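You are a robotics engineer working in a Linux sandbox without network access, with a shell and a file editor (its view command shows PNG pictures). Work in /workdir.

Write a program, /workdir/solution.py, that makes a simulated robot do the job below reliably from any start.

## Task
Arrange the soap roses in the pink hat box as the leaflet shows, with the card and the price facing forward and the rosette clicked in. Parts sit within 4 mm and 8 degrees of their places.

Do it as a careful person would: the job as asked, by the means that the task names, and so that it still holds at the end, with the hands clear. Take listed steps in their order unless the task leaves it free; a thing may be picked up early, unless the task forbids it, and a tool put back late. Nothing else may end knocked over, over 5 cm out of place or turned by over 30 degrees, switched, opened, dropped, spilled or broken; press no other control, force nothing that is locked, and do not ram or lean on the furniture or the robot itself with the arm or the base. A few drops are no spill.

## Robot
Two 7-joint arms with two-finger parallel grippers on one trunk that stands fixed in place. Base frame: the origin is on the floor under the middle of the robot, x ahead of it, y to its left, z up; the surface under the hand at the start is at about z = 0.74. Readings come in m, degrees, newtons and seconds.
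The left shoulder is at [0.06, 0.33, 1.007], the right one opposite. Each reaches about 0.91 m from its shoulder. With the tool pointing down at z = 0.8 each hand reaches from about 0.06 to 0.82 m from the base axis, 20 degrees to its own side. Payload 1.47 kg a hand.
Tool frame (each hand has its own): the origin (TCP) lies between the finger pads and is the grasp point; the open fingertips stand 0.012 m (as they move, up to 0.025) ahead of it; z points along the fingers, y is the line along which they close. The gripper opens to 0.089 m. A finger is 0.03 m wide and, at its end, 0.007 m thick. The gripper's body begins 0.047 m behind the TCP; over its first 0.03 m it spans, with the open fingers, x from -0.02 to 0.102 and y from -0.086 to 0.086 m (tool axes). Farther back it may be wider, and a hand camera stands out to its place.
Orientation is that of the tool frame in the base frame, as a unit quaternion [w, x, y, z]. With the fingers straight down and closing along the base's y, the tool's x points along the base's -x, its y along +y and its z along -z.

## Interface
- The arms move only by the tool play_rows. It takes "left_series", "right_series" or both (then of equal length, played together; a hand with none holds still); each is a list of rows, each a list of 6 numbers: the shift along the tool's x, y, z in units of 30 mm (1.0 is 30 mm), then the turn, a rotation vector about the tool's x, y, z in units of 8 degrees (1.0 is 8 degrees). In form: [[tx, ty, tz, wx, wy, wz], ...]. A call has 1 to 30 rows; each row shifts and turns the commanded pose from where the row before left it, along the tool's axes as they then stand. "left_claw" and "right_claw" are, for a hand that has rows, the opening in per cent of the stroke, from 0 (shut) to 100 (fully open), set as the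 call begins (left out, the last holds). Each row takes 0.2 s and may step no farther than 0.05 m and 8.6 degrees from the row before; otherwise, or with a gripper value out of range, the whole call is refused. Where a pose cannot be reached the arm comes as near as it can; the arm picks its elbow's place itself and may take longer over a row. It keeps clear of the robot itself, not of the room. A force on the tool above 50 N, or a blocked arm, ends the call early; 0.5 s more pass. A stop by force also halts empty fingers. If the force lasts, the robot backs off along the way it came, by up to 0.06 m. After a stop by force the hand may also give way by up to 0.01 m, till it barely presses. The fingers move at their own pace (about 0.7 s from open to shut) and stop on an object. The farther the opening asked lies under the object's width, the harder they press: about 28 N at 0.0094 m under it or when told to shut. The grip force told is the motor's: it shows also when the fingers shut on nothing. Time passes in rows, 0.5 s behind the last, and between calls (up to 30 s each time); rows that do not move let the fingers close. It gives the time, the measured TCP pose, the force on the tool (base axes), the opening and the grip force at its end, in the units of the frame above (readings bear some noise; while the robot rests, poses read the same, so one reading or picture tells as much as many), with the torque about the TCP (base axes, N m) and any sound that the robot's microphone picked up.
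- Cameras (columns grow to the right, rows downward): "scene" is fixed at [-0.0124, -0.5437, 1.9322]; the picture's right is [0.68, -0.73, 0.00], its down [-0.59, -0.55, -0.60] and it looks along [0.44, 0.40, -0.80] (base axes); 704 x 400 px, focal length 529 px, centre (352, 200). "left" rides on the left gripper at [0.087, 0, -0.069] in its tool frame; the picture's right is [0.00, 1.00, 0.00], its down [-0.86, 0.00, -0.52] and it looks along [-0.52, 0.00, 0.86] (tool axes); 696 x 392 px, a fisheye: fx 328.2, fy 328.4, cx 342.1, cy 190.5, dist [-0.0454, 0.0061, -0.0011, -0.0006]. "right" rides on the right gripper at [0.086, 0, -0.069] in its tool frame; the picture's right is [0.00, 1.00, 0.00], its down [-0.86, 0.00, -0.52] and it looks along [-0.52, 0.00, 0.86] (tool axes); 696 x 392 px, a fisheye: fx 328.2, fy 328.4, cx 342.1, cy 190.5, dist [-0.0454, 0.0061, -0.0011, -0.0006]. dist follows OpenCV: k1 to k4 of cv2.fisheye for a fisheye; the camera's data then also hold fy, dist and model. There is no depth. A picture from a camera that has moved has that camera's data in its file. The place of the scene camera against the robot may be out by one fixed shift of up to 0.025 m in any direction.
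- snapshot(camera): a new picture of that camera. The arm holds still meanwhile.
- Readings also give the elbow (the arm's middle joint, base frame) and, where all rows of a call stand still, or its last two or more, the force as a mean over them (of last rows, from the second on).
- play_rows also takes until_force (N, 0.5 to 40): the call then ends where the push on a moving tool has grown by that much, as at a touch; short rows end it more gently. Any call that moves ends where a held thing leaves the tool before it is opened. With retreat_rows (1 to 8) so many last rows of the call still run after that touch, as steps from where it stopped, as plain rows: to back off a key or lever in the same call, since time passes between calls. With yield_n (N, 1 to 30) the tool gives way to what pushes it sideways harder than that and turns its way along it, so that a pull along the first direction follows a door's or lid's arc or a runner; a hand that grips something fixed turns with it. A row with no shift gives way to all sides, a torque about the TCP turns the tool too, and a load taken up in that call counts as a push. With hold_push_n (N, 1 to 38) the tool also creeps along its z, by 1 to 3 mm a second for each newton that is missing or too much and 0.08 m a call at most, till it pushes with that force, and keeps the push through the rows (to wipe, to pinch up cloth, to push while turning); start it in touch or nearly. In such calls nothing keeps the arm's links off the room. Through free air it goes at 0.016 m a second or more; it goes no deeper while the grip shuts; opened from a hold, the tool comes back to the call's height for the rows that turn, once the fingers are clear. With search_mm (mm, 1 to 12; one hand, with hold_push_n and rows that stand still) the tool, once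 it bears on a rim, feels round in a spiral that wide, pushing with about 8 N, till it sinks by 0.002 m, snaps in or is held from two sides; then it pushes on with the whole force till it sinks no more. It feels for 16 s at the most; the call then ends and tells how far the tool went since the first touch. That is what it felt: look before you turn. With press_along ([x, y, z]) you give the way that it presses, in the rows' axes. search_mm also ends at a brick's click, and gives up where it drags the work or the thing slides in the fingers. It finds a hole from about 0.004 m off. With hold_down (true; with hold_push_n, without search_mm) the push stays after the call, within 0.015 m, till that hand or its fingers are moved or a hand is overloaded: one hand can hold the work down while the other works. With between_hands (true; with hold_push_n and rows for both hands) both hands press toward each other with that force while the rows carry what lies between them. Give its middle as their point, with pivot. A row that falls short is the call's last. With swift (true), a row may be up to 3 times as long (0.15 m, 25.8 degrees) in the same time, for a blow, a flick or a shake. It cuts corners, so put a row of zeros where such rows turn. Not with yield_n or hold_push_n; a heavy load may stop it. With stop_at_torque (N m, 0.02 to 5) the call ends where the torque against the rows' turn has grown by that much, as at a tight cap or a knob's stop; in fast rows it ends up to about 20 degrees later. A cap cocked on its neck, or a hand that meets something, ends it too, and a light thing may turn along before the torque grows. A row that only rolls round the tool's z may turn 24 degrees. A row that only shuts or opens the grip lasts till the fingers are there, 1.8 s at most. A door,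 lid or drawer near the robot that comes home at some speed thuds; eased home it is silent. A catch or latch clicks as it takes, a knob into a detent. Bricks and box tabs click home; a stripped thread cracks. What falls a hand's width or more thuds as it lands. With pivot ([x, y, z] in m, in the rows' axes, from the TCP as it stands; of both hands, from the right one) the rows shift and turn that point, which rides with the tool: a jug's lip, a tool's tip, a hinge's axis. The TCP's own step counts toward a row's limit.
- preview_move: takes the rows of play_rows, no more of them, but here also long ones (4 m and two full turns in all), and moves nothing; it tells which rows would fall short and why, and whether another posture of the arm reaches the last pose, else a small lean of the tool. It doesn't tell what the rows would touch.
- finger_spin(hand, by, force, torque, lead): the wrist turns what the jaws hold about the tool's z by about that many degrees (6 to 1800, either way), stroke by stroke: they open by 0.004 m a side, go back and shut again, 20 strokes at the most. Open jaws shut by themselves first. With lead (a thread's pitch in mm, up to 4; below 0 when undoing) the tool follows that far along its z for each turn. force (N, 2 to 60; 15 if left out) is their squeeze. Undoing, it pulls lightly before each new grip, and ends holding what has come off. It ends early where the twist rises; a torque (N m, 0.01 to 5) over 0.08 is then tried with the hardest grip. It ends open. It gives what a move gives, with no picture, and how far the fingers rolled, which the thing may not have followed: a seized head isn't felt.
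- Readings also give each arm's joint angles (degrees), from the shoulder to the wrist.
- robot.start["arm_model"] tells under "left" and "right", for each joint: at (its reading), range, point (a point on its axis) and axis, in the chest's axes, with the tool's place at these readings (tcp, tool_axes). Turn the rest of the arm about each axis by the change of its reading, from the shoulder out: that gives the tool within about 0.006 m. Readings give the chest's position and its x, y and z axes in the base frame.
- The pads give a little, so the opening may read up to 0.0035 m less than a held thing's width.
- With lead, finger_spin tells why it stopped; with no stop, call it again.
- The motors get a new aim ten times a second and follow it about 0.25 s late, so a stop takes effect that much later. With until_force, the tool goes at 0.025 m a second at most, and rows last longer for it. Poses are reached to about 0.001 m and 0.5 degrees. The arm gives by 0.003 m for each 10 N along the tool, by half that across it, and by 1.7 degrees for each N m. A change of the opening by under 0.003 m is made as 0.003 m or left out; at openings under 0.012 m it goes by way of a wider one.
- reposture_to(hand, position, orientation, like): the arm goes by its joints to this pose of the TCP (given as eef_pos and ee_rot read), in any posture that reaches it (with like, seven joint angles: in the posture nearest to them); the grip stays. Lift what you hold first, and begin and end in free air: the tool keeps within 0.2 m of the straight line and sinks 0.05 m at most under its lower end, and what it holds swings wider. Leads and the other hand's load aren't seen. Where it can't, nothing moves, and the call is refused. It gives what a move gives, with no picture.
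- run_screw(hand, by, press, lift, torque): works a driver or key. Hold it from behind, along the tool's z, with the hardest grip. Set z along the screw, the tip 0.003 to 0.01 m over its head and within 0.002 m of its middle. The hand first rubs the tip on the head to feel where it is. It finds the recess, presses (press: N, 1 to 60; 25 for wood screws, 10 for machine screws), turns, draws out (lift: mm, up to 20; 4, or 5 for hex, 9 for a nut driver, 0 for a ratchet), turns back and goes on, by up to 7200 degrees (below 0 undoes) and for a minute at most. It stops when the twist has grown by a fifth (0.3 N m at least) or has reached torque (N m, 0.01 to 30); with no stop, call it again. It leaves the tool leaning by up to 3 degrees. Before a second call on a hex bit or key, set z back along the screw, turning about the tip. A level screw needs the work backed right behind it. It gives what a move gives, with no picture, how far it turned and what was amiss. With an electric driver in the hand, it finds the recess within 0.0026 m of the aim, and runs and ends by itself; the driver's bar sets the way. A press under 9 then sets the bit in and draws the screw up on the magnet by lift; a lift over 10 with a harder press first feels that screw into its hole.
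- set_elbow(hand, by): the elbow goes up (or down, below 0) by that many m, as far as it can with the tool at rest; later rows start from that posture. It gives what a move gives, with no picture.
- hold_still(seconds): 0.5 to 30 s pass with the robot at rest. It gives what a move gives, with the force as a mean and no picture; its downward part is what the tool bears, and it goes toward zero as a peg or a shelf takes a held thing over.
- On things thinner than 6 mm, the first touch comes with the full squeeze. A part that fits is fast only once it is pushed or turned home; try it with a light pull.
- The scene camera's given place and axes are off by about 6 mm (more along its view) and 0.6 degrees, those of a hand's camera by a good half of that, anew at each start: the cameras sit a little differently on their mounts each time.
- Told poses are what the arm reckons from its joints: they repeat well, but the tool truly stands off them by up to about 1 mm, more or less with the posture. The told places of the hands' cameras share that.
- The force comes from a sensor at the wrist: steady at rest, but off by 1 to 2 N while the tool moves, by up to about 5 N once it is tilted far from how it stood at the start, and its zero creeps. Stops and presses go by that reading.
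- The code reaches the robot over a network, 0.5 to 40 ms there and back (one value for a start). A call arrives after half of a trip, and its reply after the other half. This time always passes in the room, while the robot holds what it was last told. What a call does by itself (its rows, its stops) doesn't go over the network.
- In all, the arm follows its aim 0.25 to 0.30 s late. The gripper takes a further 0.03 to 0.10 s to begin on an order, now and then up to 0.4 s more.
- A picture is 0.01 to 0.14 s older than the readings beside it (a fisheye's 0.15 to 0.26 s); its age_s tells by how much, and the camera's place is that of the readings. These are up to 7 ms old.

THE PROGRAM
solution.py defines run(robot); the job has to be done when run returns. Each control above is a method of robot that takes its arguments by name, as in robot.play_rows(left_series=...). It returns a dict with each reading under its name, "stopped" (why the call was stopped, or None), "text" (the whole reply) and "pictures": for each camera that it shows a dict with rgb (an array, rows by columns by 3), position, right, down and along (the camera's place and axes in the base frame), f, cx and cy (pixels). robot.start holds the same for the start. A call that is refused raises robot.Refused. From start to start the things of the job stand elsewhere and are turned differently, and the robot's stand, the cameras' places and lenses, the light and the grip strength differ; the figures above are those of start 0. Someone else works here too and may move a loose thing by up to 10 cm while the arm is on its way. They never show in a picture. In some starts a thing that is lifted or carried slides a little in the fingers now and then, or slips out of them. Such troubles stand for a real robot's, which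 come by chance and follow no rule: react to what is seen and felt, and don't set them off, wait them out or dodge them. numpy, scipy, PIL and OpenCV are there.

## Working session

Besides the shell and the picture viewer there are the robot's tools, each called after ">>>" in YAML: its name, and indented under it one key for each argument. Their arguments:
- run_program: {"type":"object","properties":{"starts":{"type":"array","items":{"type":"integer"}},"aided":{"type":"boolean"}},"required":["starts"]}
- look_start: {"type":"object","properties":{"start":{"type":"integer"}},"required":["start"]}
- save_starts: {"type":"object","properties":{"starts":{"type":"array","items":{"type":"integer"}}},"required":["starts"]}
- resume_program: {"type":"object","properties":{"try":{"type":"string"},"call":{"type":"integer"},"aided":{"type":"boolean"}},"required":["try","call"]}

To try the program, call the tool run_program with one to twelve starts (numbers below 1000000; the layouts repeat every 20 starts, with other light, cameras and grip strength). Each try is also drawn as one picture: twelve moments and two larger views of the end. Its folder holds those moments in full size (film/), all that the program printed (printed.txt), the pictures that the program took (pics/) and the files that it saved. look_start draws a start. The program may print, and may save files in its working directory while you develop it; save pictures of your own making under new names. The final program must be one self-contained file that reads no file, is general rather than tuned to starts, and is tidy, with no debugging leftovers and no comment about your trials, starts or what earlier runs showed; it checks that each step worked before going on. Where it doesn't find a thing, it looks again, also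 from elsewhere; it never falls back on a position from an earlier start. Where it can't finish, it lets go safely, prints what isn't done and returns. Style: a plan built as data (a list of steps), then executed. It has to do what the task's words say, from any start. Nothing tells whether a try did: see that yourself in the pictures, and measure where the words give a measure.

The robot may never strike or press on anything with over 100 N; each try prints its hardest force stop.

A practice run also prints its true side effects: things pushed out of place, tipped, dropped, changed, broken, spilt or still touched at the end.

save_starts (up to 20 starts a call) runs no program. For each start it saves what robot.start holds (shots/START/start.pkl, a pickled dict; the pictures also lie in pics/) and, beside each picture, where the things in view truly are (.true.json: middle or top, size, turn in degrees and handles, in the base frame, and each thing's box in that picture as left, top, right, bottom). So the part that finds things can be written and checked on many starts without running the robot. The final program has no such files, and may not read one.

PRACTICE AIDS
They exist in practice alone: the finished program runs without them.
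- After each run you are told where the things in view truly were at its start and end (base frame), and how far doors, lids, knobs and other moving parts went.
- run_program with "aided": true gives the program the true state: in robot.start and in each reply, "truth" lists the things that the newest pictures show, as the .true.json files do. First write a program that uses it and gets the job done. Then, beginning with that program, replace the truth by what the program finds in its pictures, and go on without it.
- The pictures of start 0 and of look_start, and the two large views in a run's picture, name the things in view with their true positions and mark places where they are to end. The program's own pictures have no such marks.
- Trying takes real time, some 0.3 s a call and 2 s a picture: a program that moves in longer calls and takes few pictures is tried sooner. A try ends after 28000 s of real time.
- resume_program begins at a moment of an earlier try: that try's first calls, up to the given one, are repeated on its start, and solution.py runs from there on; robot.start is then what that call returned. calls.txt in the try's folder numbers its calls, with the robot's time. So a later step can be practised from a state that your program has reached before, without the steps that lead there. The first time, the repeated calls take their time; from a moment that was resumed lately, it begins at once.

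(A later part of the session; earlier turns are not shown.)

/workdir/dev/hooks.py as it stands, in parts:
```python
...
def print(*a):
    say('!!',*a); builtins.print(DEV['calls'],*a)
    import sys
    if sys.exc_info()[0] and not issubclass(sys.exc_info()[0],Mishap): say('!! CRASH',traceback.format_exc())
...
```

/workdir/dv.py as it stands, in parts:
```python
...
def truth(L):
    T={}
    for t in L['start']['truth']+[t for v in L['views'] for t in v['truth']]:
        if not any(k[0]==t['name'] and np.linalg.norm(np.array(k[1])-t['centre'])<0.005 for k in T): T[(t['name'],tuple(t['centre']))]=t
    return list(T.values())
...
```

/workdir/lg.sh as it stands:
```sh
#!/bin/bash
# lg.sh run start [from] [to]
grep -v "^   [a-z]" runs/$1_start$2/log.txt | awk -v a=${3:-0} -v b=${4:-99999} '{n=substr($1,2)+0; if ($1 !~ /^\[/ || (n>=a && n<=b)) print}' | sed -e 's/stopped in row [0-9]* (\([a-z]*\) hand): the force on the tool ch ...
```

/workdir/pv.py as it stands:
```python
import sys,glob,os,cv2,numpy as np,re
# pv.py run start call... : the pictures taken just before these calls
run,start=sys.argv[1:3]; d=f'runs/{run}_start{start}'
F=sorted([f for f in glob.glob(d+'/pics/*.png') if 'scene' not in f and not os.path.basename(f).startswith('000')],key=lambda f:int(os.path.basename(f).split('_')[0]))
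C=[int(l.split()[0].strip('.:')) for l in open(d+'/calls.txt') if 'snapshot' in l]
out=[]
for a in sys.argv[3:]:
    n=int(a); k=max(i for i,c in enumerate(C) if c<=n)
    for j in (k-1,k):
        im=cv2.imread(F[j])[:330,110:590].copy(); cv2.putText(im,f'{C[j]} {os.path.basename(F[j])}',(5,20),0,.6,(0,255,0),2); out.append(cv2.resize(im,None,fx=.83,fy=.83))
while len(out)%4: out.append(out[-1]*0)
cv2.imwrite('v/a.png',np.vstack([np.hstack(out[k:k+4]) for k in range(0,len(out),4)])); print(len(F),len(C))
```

View /workdir/v/a.png

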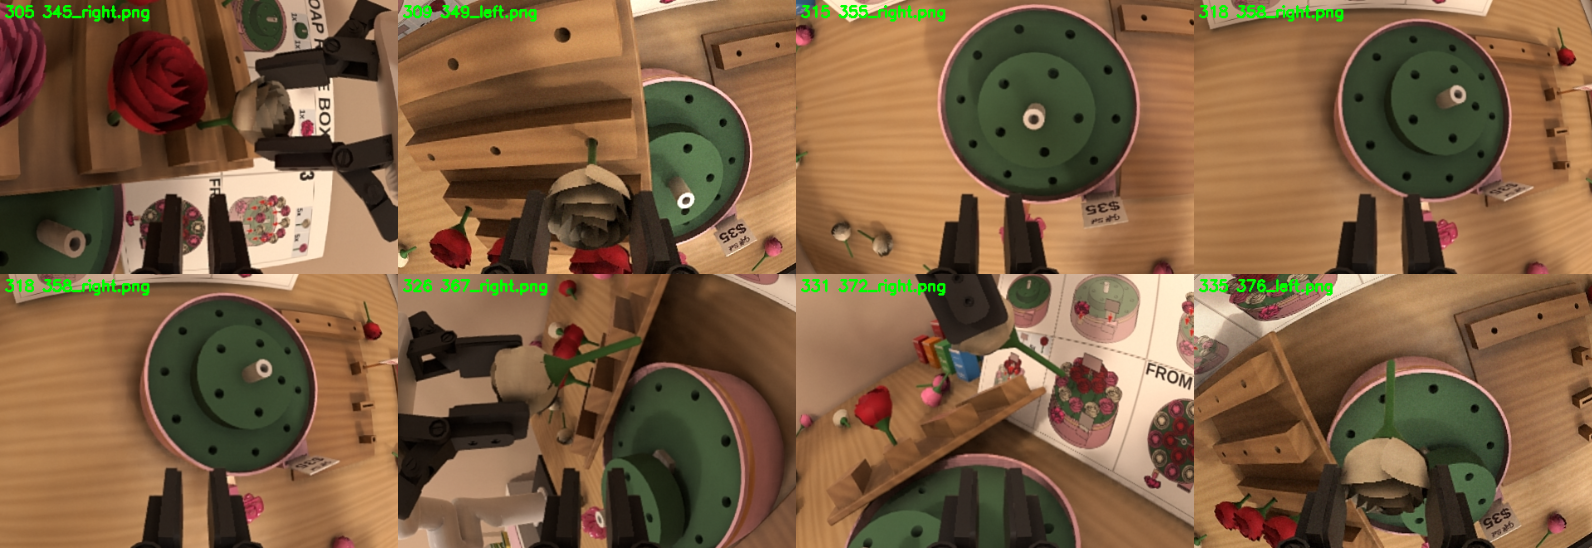

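```bash
cd /workdir && cat runs/038_start120/printed.txt | head -5; ./lg.sh 038 117 740 1010 | cut -c1-200 | grep -v 'fit fit_09\|fit fit_10' | head -70; python pv.py 038 117 790 800 815 899
```

```text
153 rosette in its socket: the rosette is not where it was expected
335 cream rose in outer hole 6: the cream rose is not where it was expected
412 cream rose in outer hole 8: the cream rose is not in its place
551 pink rose in outer hole 5: the pink rose slipped out of the fingers
821 pink rose in outer hole 3: the box is not in sight
[744 1064s 1201r] box (2, 2) [-5. 3.9 0.7] -0.58
[753 1075s 1216r] box (13, 0) [ 0. -4.5 1. ] 3.32
[753 1075s 1216r] TRACK True [0.6297 0.0557 0.8105] 161.8
[764 1095s 1240r] swing off right False [-48. 23. 60. 1. 0. 2. -52.] elbow [ 0.08 -0.15 -0.08] q [-16. 63. 60. 128. -3. -69. -62.]
[774 1108s 1253r] box (1, 0) [-3.9 7.8 -0.4] 0.07
[774 1108s 1253r] box (2, 0) [ 4.1 -6.6 -0. ] -0.32
[774 1108s 1253r] box (0, 2) [ 0. 0. -0.1] 0.00
[774 1108s 1253r] fit fit_0774_47.jpg stem at [0.6635 0.0696 0.9643] moved [-4.2 2.4 -2.1] [-2.6 -2.4 0.3] match [[0.69, 0.71]] true-est red soap rose [ 2.5 0.4 -3.3]
[775 1111s 1258r] stop: play_rows the force on the tool changed by as much None [-1.0, 0.0, 1.5] [0.5, -0.3, 0.4]
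[775 1111s 1258r] slide left 4 to [0.6659 0.077 0.9285] short 27.2 ang 1.1
[776 1113s 1264r] stop: play_rows the force on the tool changed by as much None [-0.9, -0.1, 1.9] [0.6, -0.2, 0.5]
[776 1113s 1264r] slide left 6.0 to [0.6659 0.077 0.9155] short 40.1 ang 0.6
[777 1114s 1268r] slide left None to [0.6659 0.077 0.9285] short 18.5 ang 1.1
[777 1114s 1268r] feel False f [ 0.8 -1.8 18.7] h 41.0
[778 1116s 1272r] slide left None to [0.6659 0.077 1.0055] short 19.2 ang 1.7
[792 1136s 1293r] box (1, 0) [ 0.8 0.3 -0.1] -0.02
[792 1136s 1293r] box (0, 0) [0. 0. 0.] 0.00
[792 1136s 1294r] box (0, 4) [0. 0. 0.] 0.00
[792 1136s 1294r] fit fit_0792_48.jpg stem at [0.6648 0.0765 0.9656] moved [ 1. -0.3 -5.7] [-1.6 -3.5 0. ] match [[0.88, 0.77]] true-est red soap rose [ 0.2 -0.5 -0.6]
[793 1140s 1298r] stop: play_rows the force on the tool changed by as much None [-1.0, 0.1, 0.9] [0.9, -0.3, 0.6]
[793 1140s 1298r] slide left 4 to [0.6626 0.0778 0.9227] short 25.2 ang 1.0
[794 1141s 1303r] stop: play_rows the force on the tool changed by as much None [-1.2, -0.2, 1.8] [0.9, -0.1, 0.7]
[794 1141s 1303r] slide left 6.0 to [0.6626 0.0778 0.9097] short 38.0 ang 0.6
[795 1143s 1309r] slide left None to [0.6626 0.0778 0.9227] short 16.4 ang 1.3
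[795 1143s 1309r] feel False f [ 1.5 1.7 16.8] h 38.4
[796 1144s 1311r] stop: play_rows the force on the tool changed by as much None [-0.8, 0.1, 0.3] [0.6, 0.2, 0.7]
[796 1144s 1311r] slide left 4 to [0.6652 0.0778 0.9227] short 14.2 ang 1.3
[797 1151s 1317r] slide left 6.0 to [0.6652 0.0778 0.9097] short 1.8 ang 0.2
[798 1154s 1320r] slide left 5.0 to [0.6652 0.0778 0.8947] short 1.9 ang 0.2
[799 1155s 1322r] slide left 5.0 to [0.6671 0.0784 0.8947] short 2.3 ang 0.2
[799 1155s 1322r] feel True f [-1.1 -0.1 0.2] h -3.0
[803 1158s 1327r] box (0, 2) [0. 0. 0.] 0.00
[803 1158s 1327r] fit fit_0803_49.jpg red at [0.6661 0.076 0.8602] moved [-1.2 0.1 0.6] [-0. 0. -0.] match [[0.02]] true-est cream soap rose [ 0.9 13. -33.2]
[803 1158s 1327r] shows red rose 1 False [0.665 0.0763 0.8609]
[809 1164s 1333r] box (1, 6) [ 2.8 -6.8 -0. ] -0.06
[809 1164s 1333r] box (8, 0) [ 1.9 -3. -0.8] 0.55
[809 1164s 1333r] TRACK True [0.6004 0.1328 0.8092] 144.4
[809 1164s 1333r] fit fit_0809_50.jpg red at [0.6407 0.1334 0.8593] moved [0.2 0.1 0.8] [-0. 0. 0.] match [[0.0, 0.0]] true-est green foam riser [-40.7 -1.4 -20.3]
[809 1164s 1333r] shows red rose 2 False [0.6409 0.1332 0.8601]
[815 1169s 1338r] box (12, 0) [ 0.1 -0. -0.3] -0.04
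[815 1169s 1338r] fit fit_0815_51.jpg red at [0.642 0.133 0.859] moved [-1.1 0.5 0.7] [ 0. 0. -0.] match [[0.0, 0.0]] true-est green foam riser [-42. -1. -20.]
[815 1169s 1338r] shows red rose 2 False [0.6409 0.1332 0.8598]
[815 1169s 1338r] !! red rose in inner hole 4: the red rose is not in its place
[854 1206s 1376r] box (6, 0) [0.1 0.2 0.7] -0.11
[854 1206s 1376r] TRACK True [0.6006 0.133 0.8097] 144.2
[854 1206s 1381r] STOCK 
[854 1206s 1381r] wall 0.6400000000000001
[854 1206s 1381r] edge 0.19050000000000003
[854 1206s 1383r] PLAN rose red [-0.0326 0.0237] (([0.702, 0.276, 0.789]), 'up', 'left', 'head', 0.056, (0.4))
[863 1223s 1397r] fit fit_0863_52.jpg red at [0.7028 0.2753 0.789 ] moved [ 0.8 0.7 -0. ] [-0. 0.1 0. ] match [[0.97, 0.97]] true-est red soap rose [-2.8 -3.3 -0. ]
[866 1229s 1402r] claw left 0.033 0.0397
[883 1251s 1427r] box (6, 0) [-0.2 0.3 0.2] 0.26
[883 1251s 1427r] box (6, 0) [-0.6 0.6 0.1] 0.23
[883 1251s 1427r] box (1, 0) [-0.2 0.6 0.2] -0.01
[883 1251s 1427r] fit fit_0883_53.jpg stem at [0.6116 0.0944 0.9603] moved [-2.4 2. -0.3] [-1.4 -2.7 -0. ] match [[0.65, 0.76]] true-est red soap rose [-0.6 -0.4 -0.3]
[885 1259s 1440r] slide left 6.0 to [0.615 0.0926 0.9175] short 1.0 ang 0.1
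[886 1263s 1453r] stop: play_rows the force on the tool changed by as much None [-1.0, 0.1, 1.2] [1.1, 0.0, 0.7]
[886 1263s 1453r] slide left 5.0 to [0.615 0.0926 0.9025] short 3.9 ang 0.1
[887 1264s 1456r] slide left 5.0 to [0.6154 0.09 0.9064] short 1.2 ang 0.3
[887 1264s 1456r] feel True f [-1.7 2.1 1.3] h -0.7
[891 1267s 1462r] box (5, 0) [ 0.4 0. -0. ] 0.11
[891 1267s 1462r] fit fit_0891_54.jpg red at [0.6145 0.0949 0.861 ] moved [-0.5 0.1 -0.4] [ 0. -0. -0.] match [[0.99]] true-est red soap rose [-1.5 -1.9 -0. ]
[891 1267s 1464r] PLAN rose red [ 0.0124 -0.0383] (([0.6545, 0.4922, 0.7506]), 'lying', 'left', 'stem', 0.016, (4.9))
[899 1279s 1474r] fit fit_0899_55.jpg red at [0.6541 0.4925 0.7524] moved [ 1.8 -0.3 -0. ] [-1.4 -3.4 0. ] match [[0.72, 0.66], [0.92, 0.94]] true-est red soap rose [-1.1 -0.5 0.6]
[899 1279s 1476r] !! red rose in inner hole 5: the left hand has no room to grip the red rose
[938 1316s 1513r] box (5, 1) [-0.1 -0.4 -0.1] -0.74
[938 1316s 1513r] TRACK True [0.6008 0.1328 0.8097] 143.8
[938 1316s 1517r] STOCK 
[969 1361s 1590r] STOCK 
[969 1361s 1590r] wall 0.6400000000000001
266 266
```

View /workdir/v/a.png

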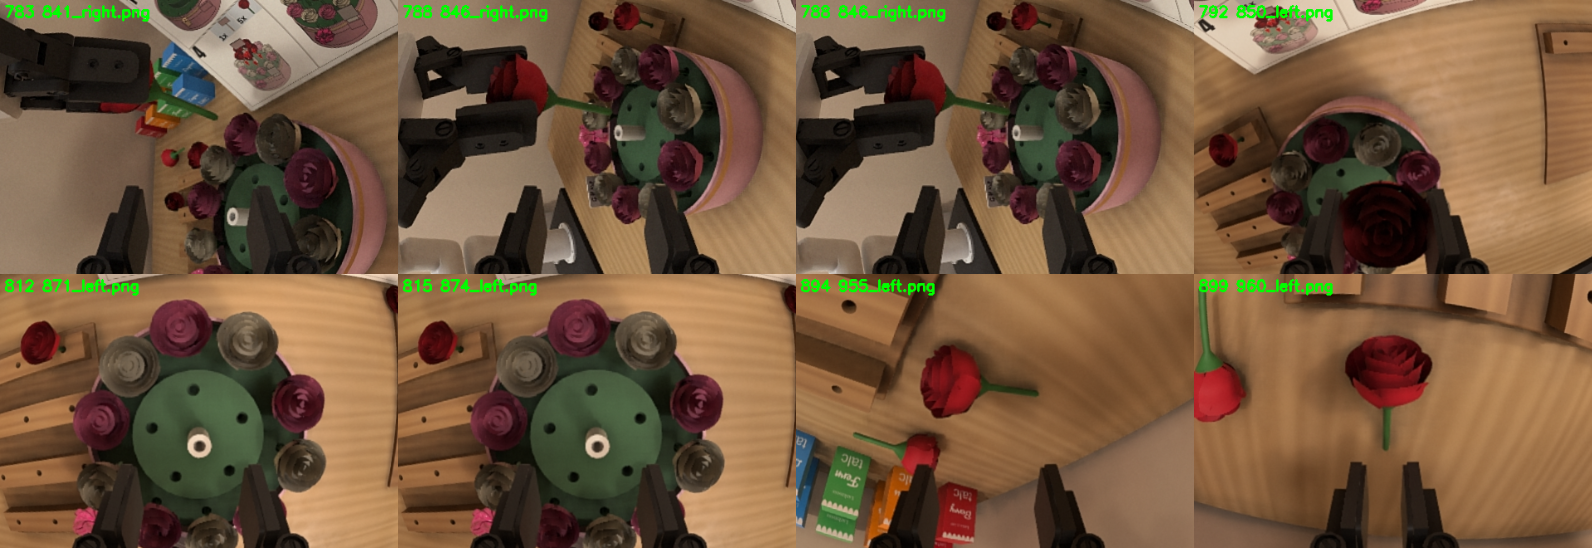

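```bash
cd /workdir && python - <<'E'
import json
last=None
for l in open('runs/038_start117/truth.txt'):
    c,t,T=json.loads(l)
    b=[x for x in T if x['name']=='pink hat box']
    if b:
        k=([round(v,3) for v in b[0]['centre']],round(b[0].get('yaw',b[0].get('turn',0))))
        if k!=last: print(c,t,k); last=k
E
./lg.sh 038 117 700 753 | cut -c1-200; ./lg.sh 038 117 938 1010 | grep -v ' fit ' | cut -c1-200; sed -n '/^\[969/,+8p' runs/038_start117/log.txt | head -20; echo ------; ./lg.sh 038 121 | grep -B4 -A1 'no room' | cut -c1-220 | head -50
```

```text
1 1.5 ([0.625, 0.023, 0.781], -103)
186 250.2 ([0.625, 0.023, 0.781], -104)
251 335.0 ([0.623, 0.022, 0.781], -103)
504 713.6 ([0.623, 0.021, 0.781], -103)
735 1051.9 ([0.623, 0.057, 0.781], -108)
764 1095.1 ([0.595, 0.136, 0.781], -125)
778 1115.6 ([0.595, 0.137, 0.781], -125)
1014 1461.1 ([0.595, 0.136, 0.781], -125)
[706 1009s 1144r] box (7, 0) [ 0.7 0.4 -0.5] -0.05
[706 1009s 1144r] box (6, 0) [-0.7 -0.3 -0.1] -0.02
[706 1009s 1144r] box (5, 0) [ 0.1 -0.3 0.2] 0.08
[706 1009s 1144r] fit fit_0706_44.jpg stem at [0.5514 0.0378 0.9261] moved [-0.3 0.7 1.3] [-1.3 0.1 -0.1] match [[0.66, 0.72]] true-est pink soap rose [-0.4 -0.8 0.9]
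[708 1016s 1150r] slide right 6.0 to [0.5505 0.0446 0.8916] short 0.9 ang 0.2
[709 1017s 1153r] slide right 5.0 to [0.5505 0.0446 0.8846] short 1.4 ang 0.2
[709 1017s 1153r] feel True f [ 0.2 -0.7 0.5] h 9.0
[713 1020s 1156r] box (6, 0) [ 0. -0.3 -0.3] 0.22
[713 1020s 1156r] fit fit_0713_45.jpg pink at [0.5517 0.0378 0.8266] moved [-0.1 0.2 -0.2] [-0. -0. 0.] match [[0.92]] true-est pink soap rose [-0.7 0.2 0.4]
[713 1020s 1157r] PLAN rose red [-0.0326 -0.0237] (([0.57 , 0.212, 0.789]), 'up', 'left', 'head', 0.056, (0.7))
[722 1033s 1167r] fit fit_0722_46.jpg red at [0.5688 0.2078 0.7897] moved [-1.2 4.2 -0.7] [0.1 0.3 0. ] match [[0.96, 0.91]] true-est red soap rose [-1.8 -0.8 -0.7]
[725 1038s 1170r] claw left 0.033 0.0392
[735 1052s 1188r] swing off right False [-50. 20. 62. 1. 8. 3. -44.] elbow [ 0.07 -0.13 -0.05] q [-23. 48. 62. 135. -1. -64. -52.]
[744 1064s 1201r] box (2, 2) [-5. 3.9 0.7] -0.58
[753 1075s 1216r] box (13, 0) [ 0. -4.5 1. ] 3.32
[753 1075s 1216r] TRACK True [0.6297 0.0557 0.8105] 161.8
[938 1316s 1513r] box (5, 1) [-0.1 -0.4 -0.1] -0.74
[938 1316s 1513r] TRACK True [0.6008 0.1328 0.8097] 143.8
[938 1316s 1517r] STOCK 
[969 1361s 1590r] STOCK 
[969 1361s 1590r] wall 0.6400000000000001
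[969 1361s 1590r] edge 0.19050000000000003
[969 1361s 1594r] PLAN rose red [0.0124 0.0383] (([ 0.7588, -0.1949, 0.7542]), 'lying', 'right', 'stem', 0.016, (3.8))
[980 1404s 1624r] claw right 0.0 0.0048
[990 1420s 1642r] claw left 0.033 0.04
[1009 1449s 1670r] box (6, 0) [-0.7 0.1 -0.2] 0.20
[1009 1449s 1670r] box (1, 0) [0.7 0.9 0.5] -0.00
[1009 1449s 1670r] box (3, 0) [0.9 0.7 0.4] 0.01
[969 1361s 1590r] STOCK 
   box [0.601 0.133 0.81 ] 0.00  
   red rose [ 0.759 -0.195  0.754] 0.89  
   red rose [ 0.816 -0.276  0.76 ] 0.87  
   red rose [0.764 0.464 0.759] 0.87  
   card [ 0.618 -0.325  0.845] 0.56 ^
[969 1361s 1590r]   wall 0.6400000000000001
[969 1361s 1590r]   edge 0.19050000000000003
[969 1361s 1594r] PLAN rose red [0.0124 0.0383] (array([ 0.7588, -0.1949,  0.7542]), 'lying', 'right', 'stem', 0.016, np.float64(3.8))
------
[471 665s 810r] box (10, 0) [-0.2 -0.2 -0.1] -0.09
[471 665s 810r] fit fit_0471_26.jpg cream at [ 0.6187 -0.058 0.8271] moved [ 0.5 0.3 -0.2] [-0. 0. 0.] match [[0.98]] true-est cream soap rose [ 0.3 -1. -0.1]
[471 665s 812r] PLAN rose pink [ 0.0247 -0.076 ] (([ 0.6658, -0.2156, 0.7618]), 'lying', 'right', 'stem', 0.016, (4.2))
[484 685s 826r] fit fit_0484_27.jpg pink at [ 0.6662 -0.2153 0.7613] moved [-0.6 -0.3 -0.3] [-1.1 -1.2 0. ] match [[0.91, 0.94], [0.92, 0.88]] true-est pink soap rose [ 0.8 -1.7 -0.3]
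[484 685s 828r] !! pink rose in outer hole 9: the right hand has no room to grip the pink rose
[526 732s 868r] box (27, 0) [ 0.1 -0.2 -0.1] -0.04
--
[745 1079s 1267r] box (7, 0) [-0.1 -0.1 -0.5] -0.01
[745 1079s 1267r] fit fit_0745_41.jpg pink at [0.5284 0.0356 0.8271] moved [ 0.6 0.5 -0.5] [-0. -0. -0.] match [[0.92]] true-est pink soap rose [ 1.6 -1.6 -0.1]
[745 1079s 1271r] PLAN rose pink [ 0.0247 -0.076 ] (([ 0.6658, -0.2156, 0.7618]), 'lying', 'right', 'stem', 0.016, (8.2))
[757 1096s 1283r] fit fit_0757_42.jpg pink at [ 0.6665 -0.2151 0.7606] moved [-1.3 -0.6 -0.3] [-1.4 -0.4 0. ] match [[0.91, 0.93], [0.93, 0.9]] true-est pink soap rose [ 0.5 -1.9 0.4]
[757 1096s 1285r] !! pink rose in outer hole 9: the right hand has no room to grip the pink rose
[799 1141s 1327r] box (20, 0) [ 0.3 3.6 -0.9] -0.11
--
[848 1228s 1433r] box (7, 0) [-0.3 0.6 0.2] -0.23
[848 1228s 1433r] fit fit_0848_46.jpg cream at [0.5526 0.0797 0.827 ] moved [-0.8 0.2 -0.2] [ 0. -0. 0.] match [[1.0]] true-est cream soap rose [ 0.4 -0.7 0. ]
[848 1228s 1439r] PLAN rose pink [ 0.0247 -0.076 ] (([ 0.6658, -0.2156, 0.7618]), 'lying', 'right', 'stem', 0.016, (12.2))
[858 1244s 1450r] fit fit_0858_47.jpg pink at [ 0.6664 -0.2152 0.7607] moved [-1.2 -0.5 -0.3] [-1.5 -0.4 0. ] match [[0.92, 0.95], [0.92, 0.9]] true-est pink soap rose [ 0.6 -1.8 0.3]
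[858 1244s 1453r] !! pink rose in outer hole 9: the right hand has no room to grip the pink rose
[900 1289s 1494r] box (18, 0) [-0.1 3.6 -1.1] -0.32
--
[900 1289s 1501r] wall 0.6400000000000001
[900 1289s 1501r] edge 0.18900000000000003
[900 1289s 1505r] PLAN rose pink [ 0.0247 -0.076 ] (([ 0.6658, -0.2156, 0.7618]), 'lying', 'right', 'stem', 0.016, (16.1))
[908 1309s 1521r] fit fit_0908_48.jpg pink at [ 0.6661 -0.2154 0.7613] moved [-0.5 -0.3 -0.2] [-1.1 -1.1 0. ] match [[0.91, 0.94], [0.92, 0.88]] true-est pink soap rose [ 0.9 -1.6 -0.3]
[908 1309s 1523r] !! pink rose in outer hole 9: the right hand has no room to grip the pink rose
[949 1355s 1565r] box (18, 0) [ 0.1 4.1 -0.1] 0.15
```

```bash
cd /workdir && cat src/30_find.py | sed -n 1,175p
```

```text
# ---------------------------------------------------------------- finding things

def level_grid(centre, half, step):
    offsets = np.arange(-round(half / step), round(half / step) + 1) * step
    return centre + offsets[:, None, None] * X + offsets[None, :, None] * Y


def table_grid(z, step):
    x, y = np.arange(0.17, 0.95, step), np.arange(-0.62, 0.62, step)
    return x[:, None, None] * X + y[None, :, None] * Y + z * Z


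def disc(radius, hollow=-1.0):
    """A round mask; its measures are in cells."""
    n = int(np.ceil(radius))
    r = np.hypot(*np.mgrid[-n:n + 1, -n:n + 1])
    return ((r <= radius) & (r > hollow)).astype(np.uint8)


def spread(image, mask):
    return cv2.filter2D(image.astype(np.float32), -1, mask / mask.sum())


def gather(image, offsets, step):
    """For each cell the sum of the image's values at these offsets from it."""
    return sum(np.roll(image, -cell, (0, 1)) for cell in np.round(offsets[:, :2] / step).astype(int))


def peaks(score, least, gap):
    """The cells where the score is highest within so many cells, best first."""
    cells = np.argwhere((score >= cv2.dilate(score, disc(gap))) & (score > least))
    kept = []
    for cell in sorted(cells.tolist(), key=lambda c: -score[c[0], c[1]]):
        if all(np.hypot(cell[0] - k[0], cell[1] - k[1]) > gap for k in kept):
            kept.append(tuple(cell))
    return kept


def vote(pictures, colour, points):
    """How well the points have this colour in the pictures that show them, near and steep views first."""
    total, weights = 0.0, 1e-3
    for picture in pictures:
        sight = picture.eye - points
        weight = (np.maximum(sight[..., 2], 0) * 0.3 / (sight ** 2).sum(-1)) ** 2
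        total = total + weight * picture.read(picture.map(colour), points)
        weights = weights + weight * picture.read(picture.seen, points)
    return total / weights


def find_holes(picture, centre, half, colour='green'):
    """The pixels of the middles of the holes in a surface of this colour on the level of centre."""
    step = 0.0005
    points = level_grid(centre, half, step)
    light = picture.read(picture.tones, points)[..., 0].copy()
    surface = picture.read(picture.map(colour), points)
    around = cv2.morphologyEx(light, cv2.MORPH_CLOSE, disc(0.007 / step))
    around = np.minimum(around, spread(light * surface, disc(16, 12)) / (spread(surface, disc(16, 12)) + 1e-3) + 0.08)
    count, labels, stats, middles = cv2.connectedComponentsWithStats((light < around - 0.24).astype(np.uint8))
    rim = spread(surface, disc(0.0062 / step, 0.0045 / step))
    found = []
    for (_, _, w, h, area), (j, i) in zip(stats[1:], middles[1:]):
        if 130 < area < 360 and area > 0.62 * w * h and max(w, h) < 1.35 * min(w, h) and rim[round(i), round(j)] > 0.8:
            found.append(points[0, 0] + step * (i * X + j * Y))
    return picture.project(np.reshape(found, (-1, 3)))


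def pair_holes(picture, pixels, holes, within):
    """Which of the holes show at which of the pixels."""
    if not len(pixels):
        return np.zeros(0, int), pixels
    gaps = norm(np.cross(picture.rays(pixels)[None], (holes - picture.eye)[:, None]))
    near = gaps.min(1) < within
    return np.flatnonzero(near), pixels[gaps.argmin(1)[near]]


def ring_of_holes(spots, holes, pose, within):
    """The level pose near the given one that lays most of the holes on the spots, turned as little as may be."""
    radius, pitch = norm(holes[0]), 360 / len(holes)
    best, most = None, 0
    for a, b in itertools.permutations(spots[:24], 2):
        half = norm(b - a) / 2
        if 0.25 * radius < half < 0.97 * radius:
            centre = (a + b) / 2 + np.cross(Z, unit(b - a)) * np.sqrt(radius ** 2 - half ** 2)
            swing = wrap(azimuth(a - centre) - azimuth(pose[:3, 0]), pitch)
            trial = frame(centre, turn(Z, azimuth(pose[:3, 0]) + swing))
            hits = ramp(norm(carry(trial, holes)[:, None] - spots[None]).min(1), 0.006, 0.002).sum()
            if hits > most and norm(centre - pose[:3, 3]) < within:
                best, most = trial, hits
    return best, most


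def fit_holes(sightings, holes, pose, slack):
    """Refines a pose by the holes' pixels in each picture; slack tells how far it may give in each way."""
    pairs = []
    for within in (0.008, 0.003):
        pairs = [(p, *pair_holes(p, pixels, carry(pose, holes), within)) for p, pixels in sightings]

        def misfit(x):
            placed = carry(nudged(pose, x * slack), holes)
            return np.concatenate([(p.project(placed[k]) - pixels).ravel() for p, k, pixels in pairs] + [0.4 * x])

        pose = nudged(pose, least_squares(misfit, np.zeros(6), loss='soft_l1').x * slack)
    return pose, sum(len(k) for _, k, _ in pairs)


def fit_ring(pictures, holes, pose, slack, within=0.03):
    """The pose of a ring of holes near the given pose and the number of sightings that bear it out."""
    sightings = [(p, find_holes(p, pose[:3, 3], norm(holes[0]) + within + 0.01)) for p in pictures]
    trials = [ring_of_holes(p.on_level(pixels, pose[2, 3]), holes, pose, within) for p, pixels in sightings]
    best, most = max(trials, key=lambda trial: trial[1])
    return fit_holes(sightings, holes, best, slack) if most > 2.5 else (pose, 0)


def nearest_views(pictures, point, count):
    shown = [p for p in pictures if p.read(p.seen, point + ring(0.02, 6)).mean() > 0.8]
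    return sorted(shown, key=lambda p: norm(p.eye - point))[:count]


def box_front(pictures, box):
    """Of the ten ways to lay the ring of holes, the one with the price's pocket and the socket in place."""
    scores, trials = [], [box @ frame(R=turn(Z, 36 * k)) for k in range(10)]
    for trial in trials:
        socket = carry(trial, SOCKET + np.r_[[0 * Z], ring(0.0065, 6)])
        dips = [np.median(light[1:]) - light[0] for p in pictures if p.read(p.seen, socket).min() > 0.9
                for light in [p.read(p.tones, socket)[:, 0]]]
        scores.append(vote(pictures, 'box', carry(trial, POCKET_TOP)).mean() + np.mean(np.clip(dips or [0], 0, 0.7)))
    return trials[int(np.argmax(scores))]


def find_box(pictures):
    points = table_grid(FOAM, 0.006)
    foam = vote(pictures, 'foam', points)
    score = spread(foam, disc(15, 10)) - spread(foam, disc(22, 18))
    for cell in peaks(score, 0.2, 15)[:3]:
        views = nearest_views(pictures, points[cell], 4)
        if views:
            box, count = fit_ring(views, OUTER_HOLES, frame(points[cell]), [0.02, 0.02, 0.001, 0, 0, 0.3], 0.04)
            if count >= 6:
                return box_front(views, box)
    return None


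def find_riser(pictures, box):
    points = table_grid(TABLE + RISER_HEIGHT + 0.004, 0.004)
    foam = vote(pictures, 'foam', points)
    score = spread(foam, disc(12, 4)) - spread(foam, disc(18, 15))
    score[norm((points - box[:3, 3])[..., :2]) < BOX_RADIUS + 0.03] = 0
    spots = [(points[cell], 0.03) for cell in peaks(score, 0.3, 12)[:3]] + [(carry(box, (RISER_HEIGHT + 0.006) * Z), 0.07)]
    for spot, within in spots:
        views = nearest_views(pictures, spot, 4)
        if views:
            riser, count = fit_ring(views, INNER_HOLES, frame(spot), [0.02, 0.02, 0.01, 0.05, 0.05, 0.3], within)
            if count >= 4:
                return riser
    return None


def calibrate(camera, pictures, box):
    """Learns how a camera sits on its mount from the box's holes; gives where it sees the box, if the pictures agree."""
    sightings = [(p, find_holes(p, box[:3, 3], 0.1)) for p in pictures]
    slack = np.r_[0.02, 0.02, 0.003, 0, 0, 0.2, [0.008] * 3, [0.015] * 3]
    x = np.zeros(12)
    for within in (0.015, 0.004):
        holes = carry(nudged(box, x * slack), OUTER_HOLES)
        pairs = [(p, *pair_holes(p, pixels, holes, within)) for p, pixels in sightings]

        def misfit(x):
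            placed, offset = carry(nudged(box, x * slack), OUTER_HOLES), nudged(np.eye(4), (x * slack)[6:])
            return np.concatenate([(p.project(placed[k], p.told @ offset) - pixels).ravel()
                                   for p, k, pixels in pairs] + [x])

        x = least_squares(misfit, x, loss='soft_l1').x
        camera.offset = nudged(np.eye(4), (x * slack)[6:])
    agree = sum(len(k) >= 5 for _, k, _ in pairs) >= 4 and np.std(misfit(x)[:-12]) < 1
    return nudged(box, x * slack)[:3, 3] if agree else None
```

```bash
cd /workdir && grep -A7 STOCK runs/038_start117/log.txt | grep -v 'wall\|edge\|PLAN\|fit\|box (' | tail -52; cat src/32_loose.py
```

```text
   riser [ 0.569 -0.213  0.775] 0.00 ^ 
   red rose [0.702 0.208 0.789] 0.98 ^ 
   pink rose [0.702 0.344 0.789] 0.97 ^ 
   pink rose [0.502 0.208 0.789] 0.96 ^ 
   rosette [ 0.443 -0.375  0.775] 0.95  
   pink rose [ 0.385 -0.074  0.758] 0.95  
--
[854 1206s 1381r] STOCK 
   box [0.601 0.133 0.81 ] 0.00  
   red rose [0.702 0.276 0.789] 0.96 ^ 
   red rose [ 0.759 -0.195  0.754] 0.88  
   red rose [0.764 0.464 0.759] 0.87  
   red rose [ 0.816 -0.276  0.76 ] 0.86  
   card [ 0.618 -0.325  0.845] 0.56 ^ 
   red rose [0.655 0.492 0.751] 0.34 
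--
[938 1316s 1517r] STOCK 
   box [0.601 0.133 0.81 ] 0.00  
   red rose [ 0.759 -0.195  0.754] 0.89  
   red rose [ 0.816 -0.276  0.76 ] 0.87  
   red rose [0.764 0.464 0.759] 0.87  
   card [ 0.618 -0.325  0.845] 0.57 ^
[969 1361s 1590r] STOCK 
   box [0.601 0.133 0.81 ] 0.00  
   red rose [ 0.759 -0.195  0.754] 0.89  
   red rose [ 0.816 -0.276  0.76 ] 0.87  
   red rose [0.764 0.464 0.759] 0.87  
   card [ 0.618 -0.325  0.845] 0.56 ^
--
[1161 1662s 1944r] STOCK 
   box [0.602 0.134 0.81 ] 0.00  
   card [ 0.618 -0.323  0.845] 0.51 ^
[1192 1704s 2011r] STOCK 
   box [0.602 0.134 0.81 ] 0.00  
   card [ 0.618 -0.323  0.845] 0.50 ^
[1192 1704s 2011r] !! red rose in inner hole 5: it is not in sight
[1231 1767s 2070r]   TRACK True [0.6018 0.1335 0.8099] 144.4
[1231 1767s 2072r] STOCK 
   box [0.602 0.133 0.81 ] 0.00  
   card [ 0.618 -0.325  0.845] 0.59 ^
[1266 1817s 2140r] STOCK 
   box [0.602 0.133 0.81 ] 0.00  
   card [ 0.618 -0.325  0.845] 0.59 ^
[1266 1817s 2140r] !! red rose in inner hole 5: it is not in sight
[1304 1878s 2195r]   TRACK True [0.602  0.1336 0.81  ] 144.6
[1304 1878s 2198r] STOCK 
   box [0.602 0.134 0.81 ] 0.00  
   card [ 0.618 -0.323  0.845] 0.55 ^
[1336 1927s 2270r] STOCK 
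   box [0.602 0.134 0.81 ] 0.00  
   card [ 0.618 -0.323  0.845] 0.55 ^
[1352 1977s 2308r]   claw right 0.0 0.0019
def emptiness(pictures, points):
    """0 to 1: how surely some picture shows the bare table through the points."""
    best = np.zeros(points.shape[:-1], np.float32)
    for picture in pictures:
        sight = points - picture.eye
        behind = picture.eye + sight * ((TABLE - picture.eye[2]) / np.minimum(sight[..., 2:], -1e-3))
        on_table = (behind[..., 0] > 0.2) & (behind[..., 0] < 0.98) & (np.abs(behind[..., 1] + 0.1) < 0.69)
        best = np.maximum(best, picture.read(picture.bare, points) * on_table)
    return best


def blobs(pictures, colour, z, radius):
    """The middles of round patches of this colour at this height, with their scores."""
    step = 0.004
    points = table_grid(z, step)
    shade = vote(pictures, colour, points)
    score = spread(shade, disc(0.7 * radius / step)) - 0.8 * spread(shade, disc(1.6 * radius / step, 1.25 * radius / step))
    return [(points[cell], score[cell]) for cell in peaks(score, 0.3, 1.2 * radius / step)]


def head_near(pictures, colour, guess):
    """The middle of a rose's head near the guess, at whatever height, and how well the pictures agree on it."""
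    steps = np.arange(-0.021, 0.022, 0.003)
    points = grid(guess[0] + steps, guess[1] + steps, TABLE + np.arange(0.016, 0.1, 0.003))
    scores = []
    for picture in pictures:
        radius, shade = 0.018 * picture.focal[0] / norm(guess - picture.eye), picture.map(colour)
        inside = spread(np.maximum(shade, 0.6 * picture.map('stem')), disc(0.9 * radius))
        scores.append(picture.read(inside - 0.6 * spread(shade, disc(1.4 * radius, 1.1 * radius)), points))
    best = np.argmax(np.sum(scores, 0) - 0.08 * ramp(np.abs(points[:, 2] - TABLE - 0.02), 0, 0.02))
    return points[best], np.median(np.array(scores)[:, best])


def stem_from(pictures, head):
    """The pose of the rose with this head that shows most stem, and how much."""
    ways = sphere(5000)
    ways = ways[head[2] + 0.062 * ways[:, 2] > TABLE]
    stems = head + np.r_[0.022:0.063:0.004, 0.069, 0.074][:, None] * ways[:, None]
    scores = []
    for picture in pictures:
        shade = picture.map('stem')
        ridges = picture.read(cv2.GaussianBlur(shade, (0, 0), 1.0) - cv2.morphologyEx(shade, cv2.MORPH_OPEN, disc(10)), stems)
        scores.append(ridges[:, :-2].mean(1) - 0.15 * ridges[:, -2:].mean(1))
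    best = np.sum(scores, 0).argmax()
    return frame(head + 0.025 * ways[best], axes(ways[best], Z + 1e-3 * X)), np.median(np.array(scores)[:, best])


def lying_rose(pictures, colour, guess):
    head, roundness = head_near(pictures, colour, guess)
    pose, stem = stem_from(pictures, head)
    free = 0.5 + 0.5 * emptiness(pictures, head + ring(0.035, 12)).mean()
    return Thing('rose', pose, colour, max(roundness, 0) * ramp(stem, 0.05, 0.5) * free)


def find_roses(pictures, colour):
    guesses = []
    for head, _ in blobs(pictures, colour, TABLE + 0.022, 0.019) + blobs(pictures, colour, TABLE + 0.05, 0.019):
        if all(norm((head - other)[:2]) > 0.015 for other in guesses):
            guesses.append(head)
    found = [lying_rose(views, colour, head) for head in guesses if (views := nearest_views(pictures, head, 4))]
    for head, score in blobs(pictures, colour, TABLE + 0.075, 0.019):
        inside, beside, under = [emptiness(pictures, head + ring(r, 12, z)).mean() for r, z in ((0.01, 0), (0.03, 0), (0.014, -0.036))]
        found.append(Thing('rose', frame(head - 0.026 * Z, axes(-Z, X)), colour, (score + 1 - inside) / 2 * beside * under))
    return found


def find_rosette(pictures):
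    found = []
    for middle, score in blobs(pictures, 'satin', TABLE + 0.02, 0.023):
        score *= vote(pictures, 'pink', middle + ring(0.012, 12)).mean() * emptiness(pictures, middle + ring(0.04, 12)).mean()
        if score > 0.2 and (views := nearest_views(pictures, middle, 4)):
            score *= 1 - 0.8 * ramp(stem_from(views, middle)[1], 0.2, 0.5)
        found.append(Thing('rosette', frame(middle + 0.022 * Z, axes(X, -Z)), score=score))
    return found


def find_sheets(pictures, kind, z, width):
    """The upright sheets of paper with this width and their middle at this height."""
    step = 0.0025
    points, fronts = table_grid(z, step), heading(np.arange(90, 270, 10.0))
    shade, cells = vote(pictures, 'paper', points), level_grid(0, width, step)
    scores = []
    for front in fronts:
        ahead, aside = np.abs(cells @ front), np.abs(cells @ np.cross(Z, front)) / width
        scores.append(spread(shade, (ahead < 0.002) & (aside < 0.45))
                      - spread(shade, (np.abs(ahead - 0.01) < 0.003) & (aside < 0.45))
                      - spread(shade, (ahead < 0.002) & (np.abs(aside - 0.72) < 0.15)) / 2)
    best, way = np.max(scores, 0), np.argmax(scores, 0)
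    found = []
    for cell in peaks(best, 0.25, 0.02 / step):
        pose = frame(points[cell], axes(-Z, fronts[way[cell]]))
        face = grid([0], np.array([-0.35, 0, 0.35]) * width, [-0.008, 0, 0.008])
        beside = np.r_[face + 0.02 * X, face - 0.02 * X, face - 0.035 * Z]
        score = best[cell] * emptiness(pictures, carry(pose, beside)).mean() ** 2
        found.append(Thing(kind, pose, score=score * vote(pictures, 'paper', carry(pose, face)).mean()))
    return found


def lying_sheet(pictures, kind, middle):
    """The sheet that lies or leans with its face near this point."""
    def best(starts, slack, step, rounds):
        sights = [Sight(Thing(kind, start).coats, pictures, start @ offset, step=step) for start in starts]
        fits = [(sight.fit(start @ offset, slack, start, rounds), sight) for start, sight in zip(starts, sights)]
        return max(fits, key=lambda fit: fit[1].match(fit[0]).mean())

    offset = frame(-0.012 * Z if kind == 'price' else 0 * Z)
    pose, _ = best([frame(middle, axes(way, Z)) for way in ring(1, 8)], [0.005, 0.004, 0.004, 0.2, 0.1, 0.05], 0.001, 10)
    pose, sight = best([pose @ inverse(offset) @ frame(R=turn(X, by)) for by in (0, 180)], [0.003] * 3 + [0.08] * 3, 0.0005, 20)
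    shown, other = [sight.sums(layer, pose[None])[:, 0].sum() for layer in ('shown', 'other')]
    alone = 1 - vote(pictures, 'white', carry(pose @ SOLIDS[kind][0].pose, ring(0.048, 16)[:, ::-1])).mean()
    white = vote(pictures, 'white', carry(pose, level_grid(0, 0.016, 0.002)[..., ::-1])).mean()
    lowest = min(carry(pose, body)[:, 2].min() for coat in sight.coats for body in coat.bodies)
    rests = -0.015 < lowest - TABLE < 0.05 and (pose[0, 3] > 0.24 or abs(pose[2, 3] - TABLE) < 0.008 and abs(pose[2, 0]) > 0.95)
    signs = [ramp(shown / (shown + other + 1), 0.75, 0.9), ramp(shown / len(pictures), 600, 1100), ramp(alone, 0.5, 0.9),
             ramp(white, 0.25, 0.45), ramp(abs(pose[2, 0]), 0.3, 0.7), rests]
    return Thing(kind, pose, score=0.6 * np.prod(signs))


def find_lying_sheets(pictures, kind, near=None):
    guesses = []
    for middle, _ in sorted(blobs(pictures, 'white', TABLE + 0.004, 0.024) + blobs(pictures, 'white', TABLE + 0.025, 0.024), key=lambda blob: -blob[1]):
        around = middle * [1, 1, 0] + ring(0.06, 16, TABLE)
        on_bench = (vote(pictures, 'wood', around) * (around[:, 0] > 0.19)).mean() > 0.3 and 0.17 < middle[0] < 0.76 and abs(middle[1]) < 0.54
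        if on_bench and (near is None or norm(middle - near) < 0.16) and all(norm((middle - other)[:2]) > 0.03 for other in guesses):
            guesses.append(middle)
    return [lying_sheet(views, kind, middle) for middle in guesses if (views := nearest_views(pictures, middle, 3))]


def find_boards(pictures, standing):
    """The bodies of the wooden boards, found by their holes and by the things that stand in them."""
    step = 0.002
    points = table_grid(TABLE + RACKS - 0.002, step)
    spots = cv2.dilate(vote(pictures, 'hole', points).astype(np.float32), disc(1))
    for thing in standing:
        spots = np.maximum(spots, ramp(norm((points - thing.at)[..., :2]), 0.01, 0.003))
    bodies = []
    for holes, parts in BOARDS:
        turns = [turn(Z, degrees) for degrees in range(-15, 16)]
        scores = (gather(spots, holes @ R.T, step) for R in turns)
        best, cell, k = max((score.max(), score.argmax(), k) for k, score in enumerate(scores))
        if best > 0.4 * len(holes):
            pose = frame(np.r_[points.reshape(-1, 3)[cell, :2], TABLE], turns[k])
            bodies += [Solid(pose @ part.pose, part.half) for part in parts]
            spots = spots * (bodies[-len(parts)].distance(points) > RACKS)
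    return bodies
```

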